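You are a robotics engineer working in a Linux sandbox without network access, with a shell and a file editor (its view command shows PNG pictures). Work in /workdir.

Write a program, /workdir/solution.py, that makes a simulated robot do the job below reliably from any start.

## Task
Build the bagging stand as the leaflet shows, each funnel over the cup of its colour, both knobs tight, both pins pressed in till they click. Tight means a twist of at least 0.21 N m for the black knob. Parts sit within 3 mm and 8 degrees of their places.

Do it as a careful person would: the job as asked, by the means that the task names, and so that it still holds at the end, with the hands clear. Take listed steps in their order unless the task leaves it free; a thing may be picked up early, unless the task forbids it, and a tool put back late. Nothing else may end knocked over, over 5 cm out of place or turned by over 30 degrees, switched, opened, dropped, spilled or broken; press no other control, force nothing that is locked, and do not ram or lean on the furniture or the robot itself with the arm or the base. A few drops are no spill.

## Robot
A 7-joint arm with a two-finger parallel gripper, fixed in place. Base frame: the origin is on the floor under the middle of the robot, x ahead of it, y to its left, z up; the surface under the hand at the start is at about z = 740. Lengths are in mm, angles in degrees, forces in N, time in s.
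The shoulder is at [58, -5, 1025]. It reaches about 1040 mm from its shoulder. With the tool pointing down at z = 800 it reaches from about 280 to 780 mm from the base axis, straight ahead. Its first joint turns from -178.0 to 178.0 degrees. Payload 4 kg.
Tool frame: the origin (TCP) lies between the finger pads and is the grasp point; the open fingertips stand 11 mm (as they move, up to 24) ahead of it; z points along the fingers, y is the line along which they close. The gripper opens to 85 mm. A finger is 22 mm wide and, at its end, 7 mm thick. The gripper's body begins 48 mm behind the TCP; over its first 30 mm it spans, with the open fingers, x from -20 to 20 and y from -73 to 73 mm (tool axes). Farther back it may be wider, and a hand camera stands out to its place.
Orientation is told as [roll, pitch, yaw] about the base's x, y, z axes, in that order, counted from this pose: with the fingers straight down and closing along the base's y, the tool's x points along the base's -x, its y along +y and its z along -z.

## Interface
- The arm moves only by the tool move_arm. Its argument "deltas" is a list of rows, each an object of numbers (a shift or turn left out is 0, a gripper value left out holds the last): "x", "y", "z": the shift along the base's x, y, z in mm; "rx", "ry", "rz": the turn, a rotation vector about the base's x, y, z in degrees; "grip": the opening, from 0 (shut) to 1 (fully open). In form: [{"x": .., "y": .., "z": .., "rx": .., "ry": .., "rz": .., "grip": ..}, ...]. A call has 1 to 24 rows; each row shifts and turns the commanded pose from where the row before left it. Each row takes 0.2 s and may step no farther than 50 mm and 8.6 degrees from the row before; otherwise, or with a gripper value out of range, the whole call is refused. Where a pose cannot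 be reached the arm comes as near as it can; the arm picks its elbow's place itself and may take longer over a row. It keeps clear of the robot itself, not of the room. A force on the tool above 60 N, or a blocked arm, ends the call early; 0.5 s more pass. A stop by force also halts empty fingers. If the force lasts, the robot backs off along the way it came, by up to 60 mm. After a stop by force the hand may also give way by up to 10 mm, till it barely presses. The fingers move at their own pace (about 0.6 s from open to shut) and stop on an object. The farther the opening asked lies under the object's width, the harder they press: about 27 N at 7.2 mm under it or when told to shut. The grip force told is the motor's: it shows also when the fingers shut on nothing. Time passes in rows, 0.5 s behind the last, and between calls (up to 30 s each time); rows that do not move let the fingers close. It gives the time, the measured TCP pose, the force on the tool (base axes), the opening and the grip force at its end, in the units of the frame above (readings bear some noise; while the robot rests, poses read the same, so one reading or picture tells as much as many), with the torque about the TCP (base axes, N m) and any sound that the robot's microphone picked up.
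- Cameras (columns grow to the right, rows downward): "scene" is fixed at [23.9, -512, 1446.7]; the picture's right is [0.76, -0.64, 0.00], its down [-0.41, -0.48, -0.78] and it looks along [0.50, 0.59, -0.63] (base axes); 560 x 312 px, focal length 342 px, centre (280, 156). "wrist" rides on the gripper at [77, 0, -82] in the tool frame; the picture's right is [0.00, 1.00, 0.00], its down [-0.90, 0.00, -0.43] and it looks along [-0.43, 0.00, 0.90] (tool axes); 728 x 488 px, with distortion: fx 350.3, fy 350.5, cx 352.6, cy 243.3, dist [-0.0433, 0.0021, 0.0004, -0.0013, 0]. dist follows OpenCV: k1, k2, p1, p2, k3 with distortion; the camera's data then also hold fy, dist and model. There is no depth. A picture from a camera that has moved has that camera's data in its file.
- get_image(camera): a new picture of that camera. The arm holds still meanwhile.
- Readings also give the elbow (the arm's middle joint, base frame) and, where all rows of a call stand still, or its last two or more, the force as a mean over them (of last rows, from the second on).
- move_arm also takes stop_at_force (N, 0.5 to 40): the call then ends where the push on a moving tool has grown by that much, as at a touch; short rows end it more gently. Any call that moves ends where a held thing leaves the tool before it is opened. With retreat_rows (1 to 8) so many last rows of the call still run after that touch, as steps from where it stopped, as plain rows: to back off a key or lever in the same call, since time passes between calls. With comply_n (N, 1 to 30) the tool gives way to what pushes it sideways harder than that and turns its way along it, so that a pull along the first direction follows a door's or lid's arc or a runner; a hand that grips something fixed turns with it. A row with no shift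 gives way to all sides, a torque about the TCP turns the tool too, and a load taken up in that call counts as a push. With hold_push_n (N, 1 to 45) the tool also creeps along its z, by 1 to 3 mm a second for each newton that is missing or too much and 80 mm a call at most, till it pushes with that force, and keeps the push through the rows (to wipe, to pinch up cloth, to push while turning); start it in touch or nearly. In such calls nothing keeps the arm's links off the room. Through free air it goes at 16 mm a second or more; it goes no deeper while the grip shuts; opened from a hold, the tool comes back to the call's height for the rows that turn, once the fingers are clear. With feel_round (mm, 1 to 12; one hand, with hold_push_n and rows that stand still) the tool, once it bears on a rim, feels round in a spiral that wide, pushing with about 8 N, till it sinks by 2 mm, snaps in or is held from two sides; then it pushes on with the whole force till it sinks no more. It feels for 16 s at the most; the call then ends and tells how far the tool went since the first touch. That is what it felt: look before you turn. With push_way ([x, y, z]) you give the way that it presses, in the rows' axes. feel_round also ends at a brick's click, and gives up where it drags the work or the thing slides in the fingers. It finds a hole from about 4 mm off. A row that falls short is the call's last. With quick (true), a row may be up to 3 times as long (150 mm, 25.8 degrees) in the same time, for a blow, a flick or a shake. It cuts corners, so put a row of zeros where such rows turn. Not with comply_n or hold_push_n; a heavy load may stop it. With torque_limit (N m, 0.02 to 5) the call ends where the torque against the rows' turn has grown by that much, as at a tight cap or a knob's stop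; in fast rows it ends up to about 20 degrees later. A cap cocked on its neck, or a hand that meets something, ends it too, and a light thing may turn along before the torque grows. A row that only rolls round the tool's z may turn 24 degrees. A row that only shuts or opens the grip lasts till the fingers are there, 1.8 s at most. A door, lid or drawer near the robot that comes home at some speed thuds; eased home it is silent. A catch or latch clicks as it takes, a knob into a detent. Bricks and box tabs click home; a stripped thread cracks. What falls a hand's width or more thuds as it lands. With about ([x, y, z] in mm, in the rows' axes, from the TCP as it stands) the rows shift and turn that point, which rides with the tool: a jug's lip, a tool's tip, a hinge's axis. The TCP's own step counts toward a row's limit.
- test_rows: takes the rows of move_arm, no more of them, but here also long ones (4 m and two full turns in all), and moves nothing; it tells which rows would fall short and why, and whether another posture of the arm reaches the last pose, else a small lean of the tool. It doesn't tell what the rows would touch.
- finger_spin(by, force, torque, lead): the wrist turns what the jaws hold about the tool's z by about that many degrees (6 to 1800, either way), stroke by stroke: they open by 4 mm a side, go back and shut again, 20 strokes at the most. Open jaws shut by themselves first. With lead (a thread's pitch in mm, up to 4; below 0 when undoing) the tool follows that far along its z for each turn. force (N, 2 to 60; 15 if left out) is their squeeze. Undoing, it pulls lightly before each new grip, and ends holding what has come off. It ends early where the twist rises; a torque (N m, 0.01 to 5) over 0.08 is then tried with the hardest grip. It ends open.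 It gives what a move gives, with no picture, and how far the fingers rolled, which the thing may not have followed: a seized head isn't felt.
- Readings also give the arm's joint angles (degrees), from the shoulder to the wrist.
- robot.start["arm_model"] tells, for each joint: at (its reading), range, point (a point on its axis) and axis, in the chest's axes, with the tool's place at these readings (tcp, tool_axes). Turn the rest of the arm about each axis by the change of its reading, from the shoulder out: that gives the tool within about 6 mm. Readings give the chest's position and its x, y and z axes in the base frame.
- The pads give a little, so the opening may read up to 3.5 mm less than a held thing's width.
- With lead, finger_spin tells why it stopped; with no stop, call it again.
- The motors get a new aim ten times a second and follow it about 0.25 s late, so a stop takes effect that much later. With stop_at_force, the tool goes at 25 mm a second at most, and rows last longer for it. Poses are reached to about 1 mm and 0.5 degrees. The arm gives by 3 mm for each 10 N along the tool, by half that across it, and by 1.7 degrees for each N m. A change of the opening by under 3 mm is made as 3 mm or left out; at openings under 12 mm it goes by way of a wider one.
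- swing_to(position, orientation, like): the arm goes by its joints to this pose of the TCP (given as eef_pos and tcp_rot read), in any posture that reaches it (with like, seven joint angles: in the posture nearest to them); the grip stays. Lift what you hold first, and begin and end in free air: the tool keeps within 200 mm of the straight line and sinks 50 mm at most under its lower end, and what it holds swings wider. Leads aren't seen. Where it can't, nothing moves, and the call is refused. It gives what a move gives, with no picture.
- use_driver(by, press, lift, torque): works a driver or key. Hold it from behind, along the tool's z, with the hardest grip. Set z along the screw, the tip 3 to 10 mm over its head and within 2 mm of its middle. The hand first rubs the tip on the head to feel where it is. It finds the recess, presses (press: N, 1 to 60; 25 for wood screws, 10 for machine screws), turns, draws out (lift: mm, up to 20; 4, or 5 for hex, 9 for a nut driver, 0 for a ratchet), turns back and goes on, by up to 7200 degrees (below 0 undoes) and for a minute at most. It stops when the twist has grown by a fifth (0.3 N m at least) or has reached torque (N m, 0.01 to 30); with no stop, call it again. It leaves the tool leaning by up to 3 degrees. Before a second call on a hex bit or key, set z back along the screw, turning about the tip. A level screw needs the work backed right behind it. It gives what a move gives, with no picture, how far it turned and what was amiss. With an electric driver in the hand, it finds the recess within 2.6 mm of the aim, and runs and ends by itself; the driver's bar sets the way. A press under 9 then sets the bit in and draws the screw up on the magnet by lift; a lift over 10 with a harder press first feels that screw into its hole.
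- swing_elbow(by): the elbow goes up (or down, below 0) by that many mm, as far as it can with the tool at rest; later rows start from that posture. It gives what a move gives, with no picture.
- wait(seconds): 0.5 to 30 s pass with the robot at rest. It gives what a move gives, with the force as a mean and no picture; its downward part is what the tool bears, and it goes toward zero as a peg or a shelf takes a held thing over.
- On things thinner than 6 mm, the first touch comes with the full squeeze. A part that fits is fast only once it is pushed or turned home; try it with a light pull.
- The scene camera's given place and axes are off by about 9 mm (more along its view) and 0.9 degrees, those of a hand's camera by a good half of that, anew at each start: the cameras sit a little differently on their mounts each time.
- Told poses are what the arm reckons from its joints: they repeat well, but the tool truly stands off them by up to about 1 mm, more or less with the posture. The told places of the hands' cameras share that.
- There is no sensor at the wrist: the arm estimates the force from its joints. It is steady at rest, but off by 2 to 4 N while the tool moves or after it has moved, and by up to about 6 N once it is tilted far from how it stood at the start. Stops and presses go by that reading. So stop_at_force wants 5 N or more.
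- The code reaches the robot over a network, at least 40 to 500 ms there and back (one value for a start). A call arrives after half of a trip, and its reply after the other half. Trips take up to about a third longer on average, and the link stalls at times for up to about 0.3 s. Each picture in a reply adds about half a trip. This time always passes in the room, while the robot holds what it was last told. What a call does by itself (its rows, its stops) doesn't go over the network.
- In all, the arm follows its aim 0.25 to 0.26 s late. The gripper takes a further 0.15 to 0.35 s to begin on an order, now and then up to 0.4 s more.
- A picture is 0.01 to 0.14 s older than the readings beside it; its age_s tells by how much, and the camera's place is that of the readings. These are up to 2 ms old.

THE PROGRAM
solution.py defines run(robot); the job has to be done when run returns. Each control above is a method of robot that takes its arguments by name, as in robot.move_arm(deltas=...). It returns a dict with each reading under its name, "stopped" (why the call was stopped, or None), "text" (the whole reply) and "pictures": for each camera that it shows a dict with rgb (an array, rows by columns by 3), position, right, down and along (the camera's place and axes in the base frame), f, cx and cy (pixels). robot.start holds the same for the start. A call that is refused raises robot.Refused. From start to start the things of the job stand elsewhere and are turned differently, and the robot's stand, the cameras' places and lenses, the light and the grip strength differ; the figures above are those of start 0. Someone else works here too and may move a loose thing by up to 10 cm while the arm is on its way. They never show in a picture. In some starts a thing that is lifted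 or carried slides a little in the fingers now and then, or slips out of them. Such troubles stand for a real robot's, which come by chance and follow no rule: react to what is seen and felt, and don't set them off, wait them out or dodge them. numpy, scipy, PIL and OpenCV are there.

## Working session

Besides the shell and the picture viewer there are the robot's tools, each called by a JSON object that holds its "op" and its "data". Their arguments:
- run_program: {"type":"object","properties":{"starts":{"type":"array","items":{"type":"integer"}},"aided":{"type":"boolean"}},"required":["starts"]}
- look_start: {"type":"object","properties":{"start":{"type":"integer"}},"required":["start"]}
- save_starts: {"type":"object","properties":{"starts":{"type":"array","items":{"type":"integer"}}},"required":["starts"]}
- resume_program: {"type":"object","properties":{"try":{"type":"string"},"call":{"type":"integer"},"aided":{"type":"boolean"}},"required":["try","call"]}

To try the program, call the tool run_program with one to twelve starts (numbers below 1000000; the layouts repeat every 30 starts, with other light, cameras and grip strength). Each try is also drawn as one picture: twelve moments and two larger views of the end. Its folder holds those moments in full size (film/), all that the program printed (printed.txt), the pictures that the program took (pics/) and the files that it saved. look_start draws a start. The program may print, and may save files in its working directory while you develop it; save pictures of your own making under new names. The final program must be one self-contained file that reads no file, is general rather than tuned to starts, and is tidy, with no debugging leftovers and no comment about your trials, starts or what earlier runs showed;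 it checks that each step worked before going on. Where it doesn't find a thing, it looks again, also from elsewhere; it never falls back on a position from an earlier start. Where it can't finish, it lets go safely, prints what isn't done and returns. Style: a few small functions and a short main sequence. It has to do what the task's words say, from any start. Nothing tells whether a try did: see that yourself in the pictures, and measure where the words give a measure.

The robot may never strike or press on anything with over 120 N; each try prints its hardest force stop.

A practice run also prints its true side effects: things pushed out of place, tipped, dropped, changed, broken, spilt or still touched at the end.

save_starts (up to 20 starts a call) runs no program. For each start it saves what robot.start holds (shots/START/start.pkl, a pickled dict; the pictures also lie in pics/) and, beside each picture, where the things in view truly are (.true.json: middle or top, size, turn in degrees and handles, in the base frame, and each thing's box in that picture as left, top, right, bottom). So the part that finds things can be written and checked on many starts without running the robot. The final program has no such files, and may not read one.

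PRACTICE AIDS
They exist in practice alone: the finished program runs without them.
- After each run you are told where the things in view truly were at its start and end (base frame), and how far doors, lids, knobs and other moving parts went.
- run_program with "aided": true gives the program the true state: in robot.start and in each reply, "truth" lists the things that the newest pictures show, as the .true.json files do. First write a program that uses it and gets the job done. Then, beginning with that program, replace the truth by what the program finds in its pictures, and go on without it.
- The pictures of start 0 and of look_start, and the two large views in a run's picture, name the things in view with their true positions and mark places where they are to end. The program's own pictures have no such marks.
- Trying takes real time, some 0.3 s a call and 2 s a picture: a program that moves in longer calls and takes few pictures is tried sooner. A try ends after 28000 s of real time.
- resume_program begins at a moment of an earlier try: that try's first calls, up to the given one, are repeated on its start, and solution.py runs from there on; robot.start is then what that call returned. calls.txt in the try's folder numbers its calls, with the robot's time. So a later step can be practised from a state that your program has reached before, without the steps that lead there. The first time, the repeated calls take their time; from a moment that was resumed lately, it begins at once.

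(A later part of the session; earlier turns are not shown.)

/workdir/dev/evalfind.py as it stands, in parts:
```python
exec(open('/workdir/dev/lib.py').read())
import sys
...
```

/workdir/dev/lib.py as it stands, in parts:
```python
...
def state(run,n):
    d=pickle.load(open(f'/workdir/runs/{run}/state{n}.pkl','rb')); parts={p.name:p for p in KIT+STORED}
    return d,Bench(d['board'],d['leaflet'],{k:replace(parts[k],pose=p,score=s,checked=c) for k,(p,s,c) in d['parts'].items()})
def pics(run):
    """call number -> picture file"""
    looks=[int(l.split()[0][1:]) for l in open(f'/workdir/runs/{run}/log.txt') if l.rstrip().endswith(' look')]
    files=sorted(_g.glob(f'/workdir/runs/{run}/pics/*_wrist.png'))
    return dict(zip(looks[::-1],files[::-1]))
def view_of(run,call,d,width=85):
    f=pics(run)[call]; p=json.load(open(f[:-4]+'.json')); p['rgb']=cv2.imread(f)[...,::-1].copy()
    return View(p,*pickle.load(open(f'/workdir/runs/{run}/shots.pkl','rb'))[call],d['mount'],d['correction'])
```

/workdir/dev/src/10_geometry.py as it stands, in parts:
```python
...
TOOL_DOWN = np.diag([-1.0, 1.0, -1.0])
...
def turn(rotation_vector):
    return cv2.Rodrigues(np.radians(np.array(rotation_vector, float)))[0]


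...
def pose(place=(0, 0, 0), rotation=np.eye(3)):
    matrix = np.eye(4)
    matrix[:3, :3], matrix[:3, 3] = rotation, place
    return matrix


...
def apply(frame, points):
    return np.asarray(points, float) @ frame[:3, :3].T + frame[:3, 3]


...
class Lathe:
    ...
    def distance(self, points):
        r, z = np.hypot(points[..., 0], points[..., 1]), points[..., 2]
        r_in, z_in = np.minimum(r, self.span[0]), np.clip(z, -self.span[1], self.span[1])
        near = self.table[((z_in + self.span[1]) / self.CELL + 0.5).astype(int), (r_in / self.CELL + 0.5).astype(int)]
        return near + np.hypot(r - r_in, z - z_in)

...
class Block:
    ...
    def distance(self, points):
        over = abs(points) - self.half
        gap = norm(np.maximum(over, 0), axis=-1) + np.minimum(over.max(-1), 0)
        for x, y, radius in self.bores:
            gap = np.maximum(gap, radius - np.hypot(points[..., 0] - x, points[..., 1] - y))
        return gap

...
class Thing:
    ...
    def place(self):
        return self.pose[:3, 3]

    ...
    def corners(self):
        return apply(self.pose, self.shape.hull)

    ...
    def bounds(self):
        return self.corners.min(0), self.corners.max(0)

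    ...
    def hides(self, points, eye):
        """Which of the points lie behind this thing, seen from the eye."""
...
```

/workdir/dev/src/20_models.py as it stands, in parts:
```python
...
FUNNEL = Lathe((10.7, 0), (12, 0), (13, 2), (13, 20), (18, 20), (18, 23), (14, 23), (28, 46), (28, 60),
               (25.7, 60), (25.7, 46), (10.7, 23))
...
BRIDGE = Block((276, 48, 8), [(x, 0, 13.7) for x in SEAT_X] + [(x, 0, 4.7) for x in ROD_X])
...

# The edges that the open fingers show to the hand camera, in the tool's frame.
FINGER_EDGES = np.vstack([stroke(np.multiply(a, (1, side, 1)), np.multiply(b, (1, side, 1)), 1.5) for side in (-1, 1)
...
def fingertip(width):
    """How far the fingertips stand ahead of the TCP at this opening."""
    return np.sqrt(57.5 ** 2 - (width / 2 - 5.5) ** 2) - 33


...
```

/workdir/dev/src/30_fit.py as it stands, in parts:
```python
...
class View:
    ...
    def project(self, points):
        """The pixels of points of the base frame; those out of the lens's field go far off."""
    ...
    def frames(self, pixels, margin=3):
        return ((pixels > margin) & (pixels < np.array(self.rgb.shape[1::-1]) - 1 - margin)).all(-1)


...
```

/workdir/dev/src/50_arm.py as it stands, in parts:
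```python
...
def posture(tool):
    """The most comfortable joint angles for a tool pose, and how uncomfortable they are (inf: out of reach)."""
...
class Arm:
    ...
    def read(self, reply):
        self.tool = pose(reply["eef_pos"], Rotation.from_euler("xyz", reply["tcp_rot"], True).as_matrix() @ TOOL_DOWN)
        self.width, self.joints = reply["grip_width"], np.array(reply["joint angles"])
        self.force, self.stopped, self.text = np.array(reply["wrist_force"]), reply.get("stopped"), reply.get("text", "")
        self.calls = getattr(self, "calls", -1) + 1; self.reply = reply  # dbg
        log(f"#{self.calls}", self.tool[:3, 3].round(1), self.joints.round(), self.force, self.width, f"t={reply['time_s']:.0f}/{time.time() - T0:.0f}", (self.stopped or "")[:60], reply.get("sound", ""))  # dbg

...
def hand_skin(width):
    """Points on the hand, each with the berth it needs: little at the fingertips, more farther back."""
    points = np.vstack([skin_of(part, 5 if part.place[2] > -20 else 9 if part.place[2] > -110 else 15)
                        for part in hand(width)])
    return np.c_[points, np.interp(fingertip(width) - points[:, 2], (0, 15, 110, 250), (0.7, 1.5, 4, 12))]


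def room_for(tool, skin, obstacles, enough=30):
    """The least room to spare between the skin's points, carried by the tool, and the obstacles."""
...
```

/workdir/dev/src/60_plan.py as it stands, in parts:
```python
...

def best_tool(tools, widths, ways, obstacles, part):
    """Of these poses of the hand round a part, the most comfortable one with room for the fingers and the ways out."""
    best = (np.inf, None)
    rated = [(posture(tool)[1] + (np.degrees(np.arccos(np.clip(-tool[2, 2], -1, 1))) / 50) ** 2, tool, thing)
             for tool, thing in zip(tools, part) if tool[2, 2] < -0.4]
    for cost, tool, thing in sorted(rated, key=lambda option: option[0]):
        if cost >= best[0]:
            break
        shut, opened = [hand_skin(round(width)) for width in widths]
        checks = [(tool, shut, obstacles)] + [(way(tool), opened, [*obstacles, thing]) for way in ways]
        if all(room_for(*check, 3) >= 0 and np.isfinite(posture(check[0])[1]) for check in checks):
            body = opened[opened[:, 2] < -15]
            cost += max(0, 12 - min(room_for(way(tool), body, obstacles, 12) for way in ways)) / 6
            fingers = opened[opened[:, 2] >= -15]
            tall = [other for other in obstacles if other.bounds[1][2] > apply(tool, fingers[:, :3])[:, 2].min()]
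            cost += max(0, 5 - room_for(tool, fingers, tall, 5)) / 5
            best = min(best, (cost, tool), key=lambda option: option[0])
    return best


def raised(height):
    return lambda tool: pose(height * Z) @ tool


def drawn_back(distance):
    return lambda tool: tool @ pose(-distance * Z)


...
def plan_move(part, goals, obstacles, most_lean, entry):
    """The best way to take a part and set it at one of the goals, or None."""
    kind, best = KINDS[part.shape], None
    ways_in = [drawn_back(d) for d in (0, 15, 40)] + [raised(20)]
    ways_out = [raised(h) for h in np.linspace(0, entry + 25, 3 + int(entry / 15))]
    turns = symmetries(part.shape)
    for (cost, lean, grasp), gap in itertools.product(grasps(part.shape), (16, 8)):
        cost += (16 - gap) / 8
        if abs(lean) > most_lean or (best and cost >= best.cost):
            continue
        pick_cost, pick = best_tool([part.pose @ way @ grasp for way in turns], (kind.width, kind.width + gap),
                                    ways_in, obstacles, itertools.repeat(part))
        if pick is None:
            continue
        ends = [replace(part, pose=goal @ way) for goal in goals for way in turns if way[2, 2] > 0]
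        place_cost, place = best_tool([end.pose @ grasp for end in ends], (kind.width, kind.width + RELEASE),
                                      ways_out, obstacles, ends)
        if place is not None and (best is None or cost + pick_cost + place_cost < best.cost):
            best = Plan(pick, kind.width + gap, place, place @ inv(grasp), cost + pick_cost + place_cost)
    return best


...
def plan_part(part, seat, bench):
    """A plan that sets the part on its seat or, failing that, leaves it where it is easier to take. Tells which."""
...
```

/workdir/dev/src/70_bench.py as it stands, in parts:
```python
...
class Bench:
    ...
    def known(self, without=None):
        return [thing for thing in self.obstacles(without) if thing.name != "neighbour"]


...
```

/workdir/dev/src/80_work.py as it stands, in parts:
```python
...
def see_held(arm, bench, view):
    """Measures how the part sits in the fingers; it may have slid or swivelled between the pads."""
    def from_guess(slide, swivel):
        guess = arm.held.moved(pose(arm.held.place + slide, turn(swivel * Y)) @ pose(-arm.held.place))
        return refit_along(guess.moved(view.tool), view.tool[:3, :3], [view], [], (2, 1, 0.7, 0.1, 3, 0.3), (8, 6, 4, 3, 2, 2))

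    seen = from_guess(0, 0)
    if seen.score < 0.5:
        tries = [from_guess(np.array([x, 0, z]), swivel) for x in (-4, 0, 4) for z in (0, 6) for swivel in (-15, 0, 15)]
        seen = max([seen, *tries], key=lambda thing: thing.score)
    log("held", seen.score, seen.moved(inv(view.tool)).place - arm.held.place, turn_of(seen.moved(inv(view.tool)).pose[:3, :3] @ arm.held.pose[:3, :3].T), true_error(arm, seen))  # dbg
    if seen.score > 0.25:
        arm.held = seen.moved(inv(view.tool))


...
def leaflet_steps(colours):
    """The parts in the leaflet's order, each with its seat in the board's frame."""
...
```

View /tmp/a.png

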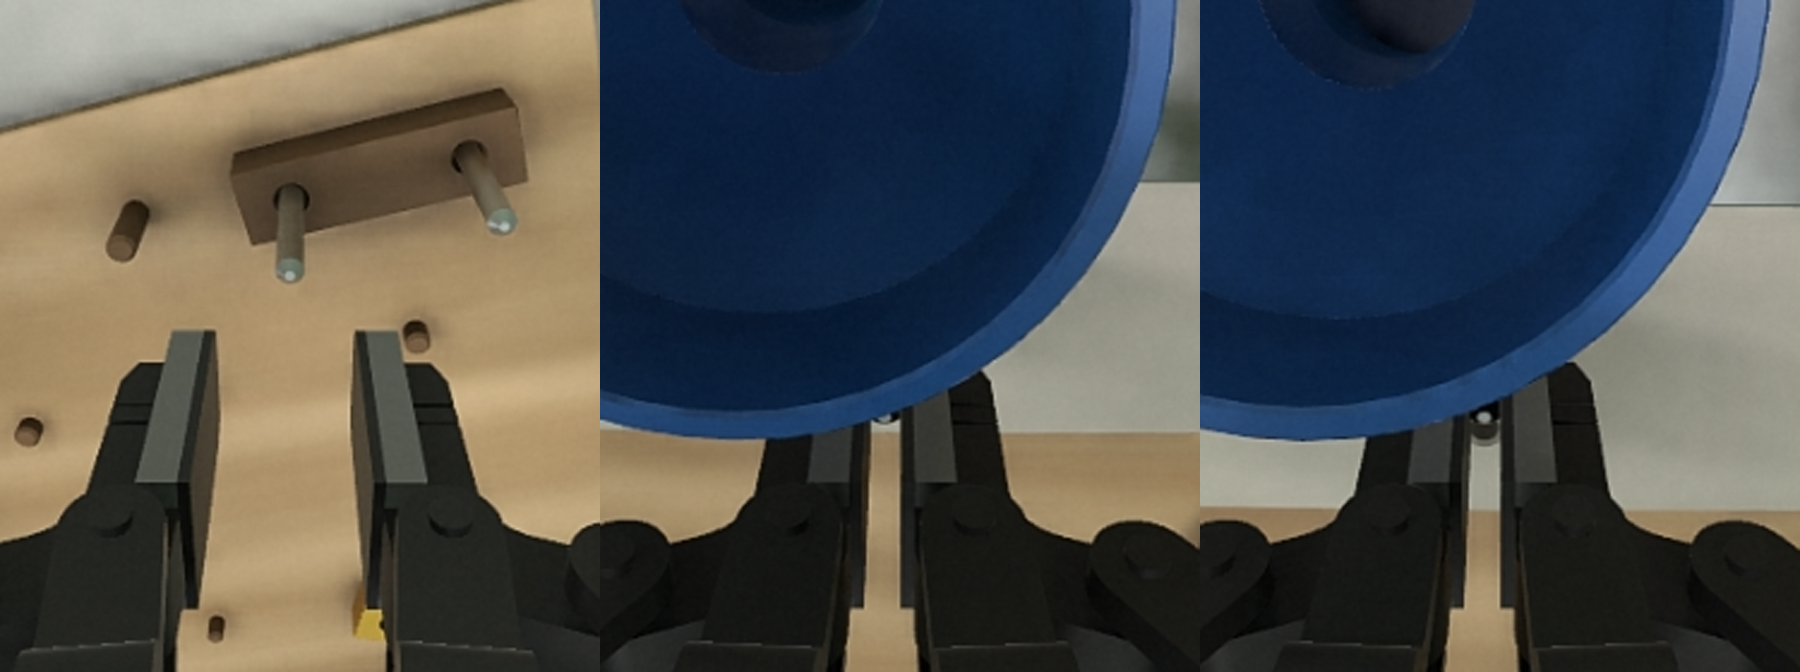

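```bash
cd /workdir
python - <<'E'
p='dev/src/60_plan.py'; s=open(p).read()
s=s.replace('''def best_tool(''','''def hidden_share(part, tool, obstacles):
    """How much of a part the obstacles hide from the hand camera."""
    points, eye = part.corners[::1 + len(part.corners) // 16], apply(tool, CAMERA_AT)
    near = [thing for thing in obstacles if thing.bounds[1][2] > part.place[2] and thing.distance(part.place) < 100]
    return np.mean(np.any([np.zeros(len(points), bool)] + [thing.hides(points, eye) for thing in near], 0))


def best_tool(''')
s=s.replace('''            best = min(best, (cost, tool)''','''            cost += 3 * hidden_share(thing, ways[-1](tool), obstacles)
            best = min(best, (cost, tool)''')
s=s.replace("ways_in = [drawn_back(d) for d in (0, 15, 40)] + [raised(20)]","ways_in = [raised(20)] + [drawn_back(d) for d in (0, 15, 45)]")
s=s.replace("np.linspace(0, entry + 25, 3 + int(entry / 15))]","(entry + 25, *np.linspace(0, entry + 10, 2 + int(entry / 15)))]")
open(p,'w').write(s)
p='dev/src/20_models.py'; s=open(p).read()
s=s.replace('''# The edges that the open''','''CAMERA_AT = (77, 0, -82)
# The edges that the open''')
open(p,'w').write(s)
p='dev/src/80_work.py'; s=open(p).read()
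s=s.replace("[view], [], (2, 1, 0.7, 0.1, 3, 0.3), (8, 6, 4, 3, 2, 2))","[view], bench.known(), (2, 1, 0.7, 0.1, 3, 0.3),\n                           (8, 6, 4, 3, 2, 2))")
s=s.replace("    if seen.score > 0.25:\n","    if seen.score > 0.42:\n")
open(p,'w').write(s)
E
cat > /tmp/t6.py <<'E'
exec(open('/workdir/dev/lib.py').read())
run='018_start0'; d,b=state(run,13)
for k in (13,14,15,16):
    part,seat=leaflet_steps(d['colours'])[k]; part=b.parts[part.name]; t=time.time()
    try: plan,direct=plan_part(part,b.board@seat,b)
    except Trouble as e: print(e); continue
    T=inv(b.board)@plan.place
    print(part.name,direct,'%.2f'%plan.cost,T[:3,3],T[:3,0],T[:3,2],posture(plan.place)[0],'%.1f'%(time.time()-t))
    b.parts[part.name]=replace(part,pose=b.board@seat)
E
python /tmp/t6.py
```

```text
far pin True 0.72 [-60.    27.    76.45] [ 0.26  0.97 -0.  ] [-0. -0. -1.] [ 24.    37.35   0.   100.3    0.    42.35 -38.94] 0.9
near pin True 0.01 [-60.    -5.    68.45] [-0.71  0.71 -0.  ] [-0. -0. -1.] [ 25.69  35.58   0.   106.51   0.    37.91  19.36] 0.0
found no way to take the pad
keeper True 2.34 [-60.     6.03  65.37] [0.   0.98 0.21] [ 0.    0.21 -0.98] [ 34.14  33.01   7.   116.05   5.38  20.65 -33.42] 0.5
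```

```bash
cd /workdir && cat > /tmp/t6.py <<'E'
exec(open('/workdir/dev/lib.py').read())
run='018_start0'; d,b=state(run,13); b.board=np.eye(4); b.parts={}
for p,s in leaflet_steps(d['colours'])[:15]: b.parts[p.name]=replace(p,pose=s)
obs=list(b.parts.values())
seat=leaflet_steps(d['colours'])[15][1]
for x0 in (-36,-20,0,36):
  for cant in (0,3,4.5,6):
    goal=pose(seat[:3,3]+28*np.sin(np.radians(cant))*Z,turn(cant*X)); r=[]
    for w,hs in ((56,range(0,55,5)),(62,range(0,70,5))):
        sk=hand_skin(w).copy(); sk[:,3]=0
        tool=goal@pose((x0,0,0),TOOL_DOWN)@pose((3-fingertip(56))*Z)
        for sub in ([o for o in obs if o.shape is BRIDGE],[o for o in obs if o.shape is FUNNEL]):
            r.append(min(room_for(raised(h)(tool),sk,sub) if 0 else min(o.distance(apply(raised(h)(tool),sk[:,:3])).min() for o in sub) for h in hs))
    print(x0,cant,np.array(r))
E
python /tmp/t6.py; python - <<'E'
exec(open('/workdir/dev/lib.py').read())
d,b=state('018_start0',13); v=view_of('018_start0',191,d)
import glob
P=pics('018_start0'); best=[]
for c in P:
    v=view_of('018_start0',c,d); p=b.parts['pad']; u=v.project(p.corners)
    if v.frames(u).all(): best.append((norm(v.eye-p.place),c))
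print(sorted(best))
E
```

```text
-36 0 [-1.12 -1.1  -2.94 -1.2 ]
-36 3 [2.45 0.4  0.99 0.7 ]
-36 4.5 [4.41 2.5  2.52 2.9 ]
-36 6 [6.69 4.81 3.85 5.2 ]
-20 0 [-1.12 -1.2  -2.94 -1.2 ]
-20 3 [ 2.45 -1.2   0.99 -1.2 ]
-20 4.5 [ 4.41 -1.2   2.52 -1.2 ]
-20 6 [ 6.69 -0.6   3.85 -0.1 ]
0 0 [-1.12 -1.2  -2.94 -1.2 ]
0 3 [ 2.45 -1.2   0.99 -1.2 ]
0 4.5 [ 4.41 -1.2   2.52 -1.2 ]
0 6 [ 6.69 -0.4   3.85 -0.2 ]
36 0 [-1.12 -1.1  -2.94 -1.2 ]
36 3 [2.45 0.4  0.99 0.7 ]
36 4.5 [4.41 2.5  2.52 2.9 ]
36 6 [6.69 4.81 3.85 5.2 ]
[(np.float64(442.5734295678018), 191), (np.float64(514.0223139498644), 155), (np.float64(519.2588800878499), 163)]
```

```bash
cd /workdir && cat options.txt && ls dev dev/src runs && wc -l dev/src/*.py
```

```text
dict(stop=13,skip=(8,9),resume='015_start0/state8.pkl',call=147,then='/workdir/dev/x2.py')
dev:
base.py
build.py
cal.pkl
core.py
dims.py
ef.sh
evalfind.py
lay.py
lib.py
meas.py
mont.py
src
v0.py
x1.py
x2.py

dev/src:
10_geometry.py
20_models.py
30_fit.py
40_find.py
50_arm.py
60_plan.py
70_bench.py
80_work.py
90_main.py

runs:
002_start1
004_start0
005_start0
005_start2
006_start18
007_start23
008_start0
009_start61
009_start62
009_start63
009_start64
009_start66
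009_start68
009_start70
009_start74
009_start76
009_start77
009_start78
009_start84
010_start0
010_start64
011_start0
012_start0
013_start0
014_start0
015_start0
016_start0
017_start0
018_start0
  195 dev/src/10_geometry.py
   86 dev/src/20_models.py
  154 dev/src/30_fit.py
  225 dev/src/40_find.py
  232 dev/src/50_arm.py
  143 dev/src/60_plan.py
  127 dev/src/70_bench.py
  312 dev/src/80_work.py
   43 dev/src/90_main.py
 1517 total
```

```bash
cd /workdir && cat dev/src/10_geometry.py dev/src/20_models.py
```

```text
"""Builds the bagging stand of the leaflet. Lengths are in mm, angles in degrees."""
import itertools
from dataclasses import dataclass, field, replace
from functools import cached_property, lru_cache

import cv2
import numpy as np
from numpy.linalg import inv, norm
from scipy import ndimage
from scipy.spatial.transform import Rotation
# dbg-begin
import os, pickle, time, traceback
np.set_printoptions(precision=2, suppress=True, linewidth=200)
LOG, SHOTS = [], {}
def log(*a): LOG.append(" ".join(f"{x:.2f}" if isinstance(x, (float, np.floating)) else str(x) for x in a))
# dbg-end

# ---------------------------------------------------------------- geometry

X, Y, Z = np.eye(3)
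TOOL_DOWN = np.diag([-1.0, 1.0, -1.0])


def unit(v):
    return v / (norm(v, axis=-1, keepdims=True) + 1e-12)


def wrap(angle):
    return (angle + 180) % 360 - 180


def turn(rotation_vector):
    return cv2.Rodrigues(np.radians(np.array(rotation_vector, float)))[0]


def turn_of(rotation):
    return Rotation.from_matrix(rotation).as_rotvec(degrees=True)


def angle_between(a, b):
    return np.degrees(np.arctan2(norm(np.cross(a, b)), np.dot(a, b)))


def turn_onto(a, b):
    """The shortest rotation that takes direction a to direction b."""
    axis = np.cross(a, b)
    if norm(axis) < 1e-9:
        axis = np.cross(a, X if abs(a[0]) < 0.9 else Y)
    return turn(unit(axis) * angle_between(a, b))


def pose(place=(0, 0, 0), rotation=np.eye(3)):
    matrix = np.eye(4)
    matrix[:3, :3], matrix[:3, 3] = rotation, place
    return matrix


def nudge(six):
    return pose(six[:3], turn(six[3:]))


def apply(frame, points):
    return np.asarray(points, float) @ frame[:3, :3].T + frame[:3, 3]


def apply_to_edges(frame, edges):
    return np.c_[apply(frame, edges[:, :3]), edges[:, 3:] @ frame[:3, :3].T]


def ring(radius, height, count):
    """Points on a level circle and their tangents."""
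    angles = (np.arange(count) + 0.5) * 2 * np.pi / count
    out = np.c_[np.cos(angles), np.sin(angles), np.zeros(count)]
    return np.c_[radius * out + height * Z, -out[:, 1], out[:, 0], out[:, 2]]


def stroke(a, b, spacing):
    """Points on a straight edge and their tangents."""
    count = int(np.clip(norm(b - a) / spacing, 1, 24))
    share = (np.arange(count)[:, None] + 0.5) / count
    return np.c_[a + share * (b - a), np.tile(unit(b - a), (count, 1))]


class Lathe:
    """A solid of revolution about z, from the (radius, height) corners of its section."""
    CELL = 0.1

    def __init__(self, *section):
        self.section = np.array(section, float)
        radius, height = self.section.max(0)
        self.section[:, 1] -= height / 2
        self.half = np.array([radius, radius, height / 2])
        self.span = self.half[1:] + 4
        solid = np.zeros((int(2 * self.span[1] / self.CELL) + 2, int(self.span[0] / self.CELL) + 2), np.uint8)
        cv2.fillPoly(solid, [np.round((self.section + [0, self.span[1]]) / self.CELL).astype(np.int32)], 1)
        self.table = self.CELL * (ndimage.distance_transform_edt(1 - solid) - ndimage.distance_transform_edt(solid))
        rings = [ring(r, z, int(np.clip(2.2 * r, 10, 48))) for r, z in self.section if r > 0]
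        self.rims = np.vstack(rings)
        self.hull = self.rims[:, :3]

    def distance(self, points):
        r, z = np.hypot(points[..., 0], points[..., 1]), points[..., 2]
        r_in, z_in = np.minimum(r, self.span[0]), np.clip(z, -self.span[1], self.span[1])
        near = self.table[((z_in + self.span[1]) / self.CELL + 0.5).astype(int), (r_in / self.CELL + 0.5).astype(int)]
        return near + np.hypot(r - r_in, z - z_in)

    def edges(self, eye):
        """Its rims, and the lines where its flanks turn away from the eye."""
        found = [self.rims]
        for (r1, z1), (r2, z2) in zip(self.section, self.section[1:]):
            if z2 - z1 > 3:
                cosine = (r1 + (r2 - r1) / (z2 - z1) * (eye[2] - z1)) / (np.hypot(*eye[:2]) + 1e-9)
                for side in (-1, 1) if abs(cosine) < 1 else ():
                    angle = np.arctan2(eye[1], eye[0]) + side * np.arccos(cosine)
                    out = np.array([np.cos(angle), np.sin(angle), 0])
                    found.append(stroke(r1 * out + z1 * Z, r2 * out + z2 * Z, 2.5))
        return np.vstack(found)


class Block:
    """A box about the origin, with (x, y, radius) bores along z."""

    def __init__(self, size, bores=(), lines=()):
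        self.half, self.bores = np.array(size) / 2, bores
        self.hull = np.array(list(itertools.product((-1, 1), repeat=3))) * self.half
        pairs = [(a, b) for a, b in itertools.combinations(self.hull, 2) if np.count_nonzero(a - b) == 1]
        rims = [stroke(np.array(a, float), np.array(b, float), 2.5) for a, b in [*pairs, *lines]]
        for (x, y, radius), side in itertools.product(bores, (-1, 1)):
            rims.append(ring(radius, side * self.half[2], int(np.clip(2.2 * radius, 16, 32))) + [x, y, 0, 0, 0, 0])
        self.rims = np.vstack(rims)

    def distance(self, points):
        over = abs(points) - self.half
        gap = norm(np.maximum(over, 0), axis=-1) + np.minimum(over.max(-1), 0)
        for x, y, radius in self.bores:
            gap = np.maximum(gap, radius - np.hypot(points[..., 0] - x, points[..., 1] - y))
        return gap

    def edges(self, eye):
        return self.rims


@dataclass(eq=False)
class Thing:
    name: str
    shape: object
    pose: np.ndarray
    colour: str = ""
    score: float = 0.0
    checked: bool = False

    @property
    def place(self):
        return self.pose[:3, 3]

    @property
    def corners(self):
        return apply(self.pose, self.shape.hull)

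    @cached_property
    def bounds(self):
        return self.corners.min(0), self.corners.max(0)

    def moved(self, frame):
        return replace(self, pose=frame @ self.pose)

    def local(self, points):
        return (points - self.place) @ self.pose[:3, :3]

    def distance(self, points):
        return self.shape.distance(self.local(points))

    def hides(self, points, eye):
        """Which of the points lie behind this thing, seen from the eye."""
        start = self.local(points)
        way = self.local(eye) - start
        cuts = (np.array([-1, 1])[:, None, None] * self.shape.half - start) / (way + 1e-9)
        enter, leave = np.maximum(cuts.min(0).max(1), 0), np.minimum(cuts.max(0).min(1), 1)
        hidden = leave > enter
        if hidden.any():
            along = np.linspace(enter[hidden], leave[hidden], 32)[..., None]
            hidden[hidden] = (self.shape.distance(start[hidden] + along * way[hidden]) < -0.25).any(0)
        return hidden


def box(name, low, high, bores=()):
    low, high = np.array(low, float), np.array(high, float)
    middle = (low + high) / 2
    return Thing(name, Block(abs(high - low), [(x - middle[0], y - middle[1], r) for x, y, r in bores]), pose(middle))


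def standing(name, shape, x, y, z):
    return Thing(name, shape, pose((x, y, z + shape.half[2])))


# ---------------------------------------------------------------- the kit and the hand
# The board's frame lies on the table under the board's middle: x to the robot's right, y away from it.

TABLE_Z = 740
BOARD_TOP, BASE_TOP, ROD_TOP = 9, 25, 123
ROW_Y, SEAT_X, ROD_X = 97, (-72, 0, 72), (-124, 124)
PIN_X, PIN_Y = -60, (27, -5)

CUP = Lathe((0, 0), (20.5, 0), (20.5, 52), (18.5, 52), (18.5, 2), (0, 2))
FUNNEL = Lathe((10.7, 0), (12, 0), (13, 2), (13, 20), (18, 20), (18, 23), (14, 23), (28, 46), (28, 60),
               (25.7, 60), (25.7, 46), (10.7, 23))
TUBE = Lathe((4.7, 0), (9, 0), (9, 70), (4.7, 70))
WASHER = Lathe((4.7, 0), (11, 0), (11, 8), (4.7, 8))
KNOB = Lathe((4.3, 0), (9, 0), (9, 6), (14.8, 6), (14.8, 18), (4.3, 18))
PIN = Lathe((0, 0), (3, 0), (3, 48), (1, 52), (0, 52))
ROD = Lathe((0, 0), (4, 0), (4, ROD_TOP - BASE_TOP - 1.5), (2.8, ROD_TOP - BASE_TOP), (0, ROD_TOP - BASE_TOP))
BRIDGE = Block((276, 48, 8), [(x, 0, 13.7) for x in SEAT_X] + [(x, 0, 4.7) for x in ROD_X])
PAD = Block((150, 56, 11), [(-60, y, 3.8) for y in (-16, 16)], [((-45, -28, 5.5), (-45, 28, 5.5))])
KEEPER = Block((54, 18, 12), [(x, 0, 3.8) for x in (-16, 16)])

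TABLE = box("table", (-2000, -2000, -100), (2000, 2000, 0))
BOARD = box("board", (-370, -160, 0), (370, 160, BOARD_TOP))
BASE = box("base", (-142, -27, BOARD_TOP), (142, 137, BASE_TOP),
           [(x, ROW_Y, 21.3) for x in SEAT_X] + [(PIN_X, y, 3.2) for y in PIN_Y])
RODS = [standing("rod", ROD, x, ROW_Y, BASE_TOP) for x in ROD_X]
RACKS = [box("rack", (-322, -90, BOARD_TOP), (-278, 150, 31), [(-300, y, 13.7) for y in (-60, 30, 120)]),
         box("rack", (-233, -90, BOARD_TOP), (-177, 150, 17), [(-205, y, 21.3) for y in (-60, 30, 120)]),
         box("rack", (275, 120, BOARD_TOP), (345, 140, 24.5), [(x, 130, 3.8) for x in (288, 332)])]
PEGS = [standing("peg", Lathe((0, 0), (radius, 0), (radius, height), (0, height)), x, y, BOARD_TOP)
        for radius, height, places in ((3.8, 20, [(190, 130), (245, 130)]), (3.8, 4, [(190, 70), (245, 70)]),
                                       (3.6, 6, [(310, 75), (310, 13)]), (2.7, 6, [(220, 6), (220, -26)]))
        for x, y in places]
CLEATS = ([box("cleat", (x - 5, -130, BOARD_TOP), (x + 5, -70, 21)) for x in (-36, 36)]
          + [box("cleat", (x - 5, -143, BOARD_TOP), (x + 5, -77, 17)) for x in (210, 300)])
LANDMARKS = [BOARD, BASE, *RODS, *RACKS, *PEGS]
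NEXT_BENCH = [box("neighbour", (450, 20, 0), (900, 330, 35)), box("neighbour", (450, 280, 0), (900, 500, 270))]

# The leaflet's frame lies on the table under the middle of its lower edge; the sheet leans back from there.
LEAFLET_SLOPE = pose((0, 0, 2), turn(62 * X))
LEAFLET_GRID = ([((x, -140, 1), (x, 126, 1)) for x in (-203, -101.5, 0, 101.5, 203)]
                + [((-203, y, 1), (203, y, 1)) for y in (-140, -51, 37)])
LEAFLET = Thing("leaflet", Block((420, 297, 2), lines=LEAFLET_GRID), LEAFLET_SLOPE @ pose((0, 148.5, -1)))
BEHIND_LEAFLET = Thing("leaflet", Block((420, 297, 200)), LEAFLET_SLOPE @ pose((0, 148.5, -102)))
FUNNELS_ON_LEAFLET = [apply(LEAFLET_SLOPE, ring(5, 0, 12)[:, :3] + (x, 62, 0)) for x in (127, 150, 173)]


CAMERA_AT = (77, 0, -82)
# The edges that the open fingers show to the hand camera, in the tool's frame.
FINGER_EDGES = np.vstack([stroke(np.multiply(a, (1, side, 1)), np.multiply(b, (1, side, 1)), 1.5) for side in (-1, 1)
                          for a, b in (((-11.2, 42.5, -19), (-11.2, 42.5, 7)), ((-7, 42.5, 11), (7, 42.5, 11)),
                                       ((11, 44.5, 11), (11, 48.5, 11)), ((11, 43.5, -21), (11, 43.5, 8)),
                                       ((11, 48.6, -13), (11, 48.6, 9)))])


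def fingertip(width):
    """How far the fingertips stand ahead of the TCP at this opening."""
    return np.sqrt(57.5 ** 2 - (width / 2 - 5.5) ** 2) - 33


def link(a, b, breadth):
    """A finger link between two joints in the tool's y-z plane."""
    a, b = np.array([0, *a]), np.array([0, *b])
    along = unit(b - a)
    return Thing("hand", Block((breadth, 12, norm(b - a) + 10)), pose((a + b) / 2, np.c_[X, np.cross(along, X), along]))


@lru_cache(maxsize=None)
def hand(width):
    """The gripper, its cameras and the wrist as boxes in the tool's frame."""
    face, tip = width / 2, fingertip(width)
    knuckle = (min(62.5, 56 + 0.14 * width), -63.5 - 0.27 * width)
    finger = [box("pad", (-11, face, tip - 37.5), (11, face + 7.5, tip)),
              box("hand", (-10, face + 7, tip - 42), (10, face + 13.5, tip - 6)),
              link((face + 7.5, tip - 44.5), (face + 25.5, tip - 51), 28),
              link((face + 7.5, tip - 44.5), (13, -77.5), 39),
              link((face + 25.5, tip - 51), knuckle, 36),
              link((30.6, -83.5), knuckle, 28)]
    body = [box("hand", (-18, -28, -80), (18, 28, -48)),
            box("hand", (-20, -42, -105), (20, 42, -70)),
            box("hand", (-56, -17, -122), (-30, 17, -82)),
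            box("hand", (30, -47, -172), (82, 47, -132)),
            box("camera", (60, -18, -128), (102, 18, -82)),
            Thing("hand", Lathe((0, 0), (46, 0), (46, 160), (39, 200), (39, 255), (0, 255)), pose((0, 0, -227)))]
    return finger + [part.moved(pose(rotation=turn(180 * Z))) for part in finger] + body
```

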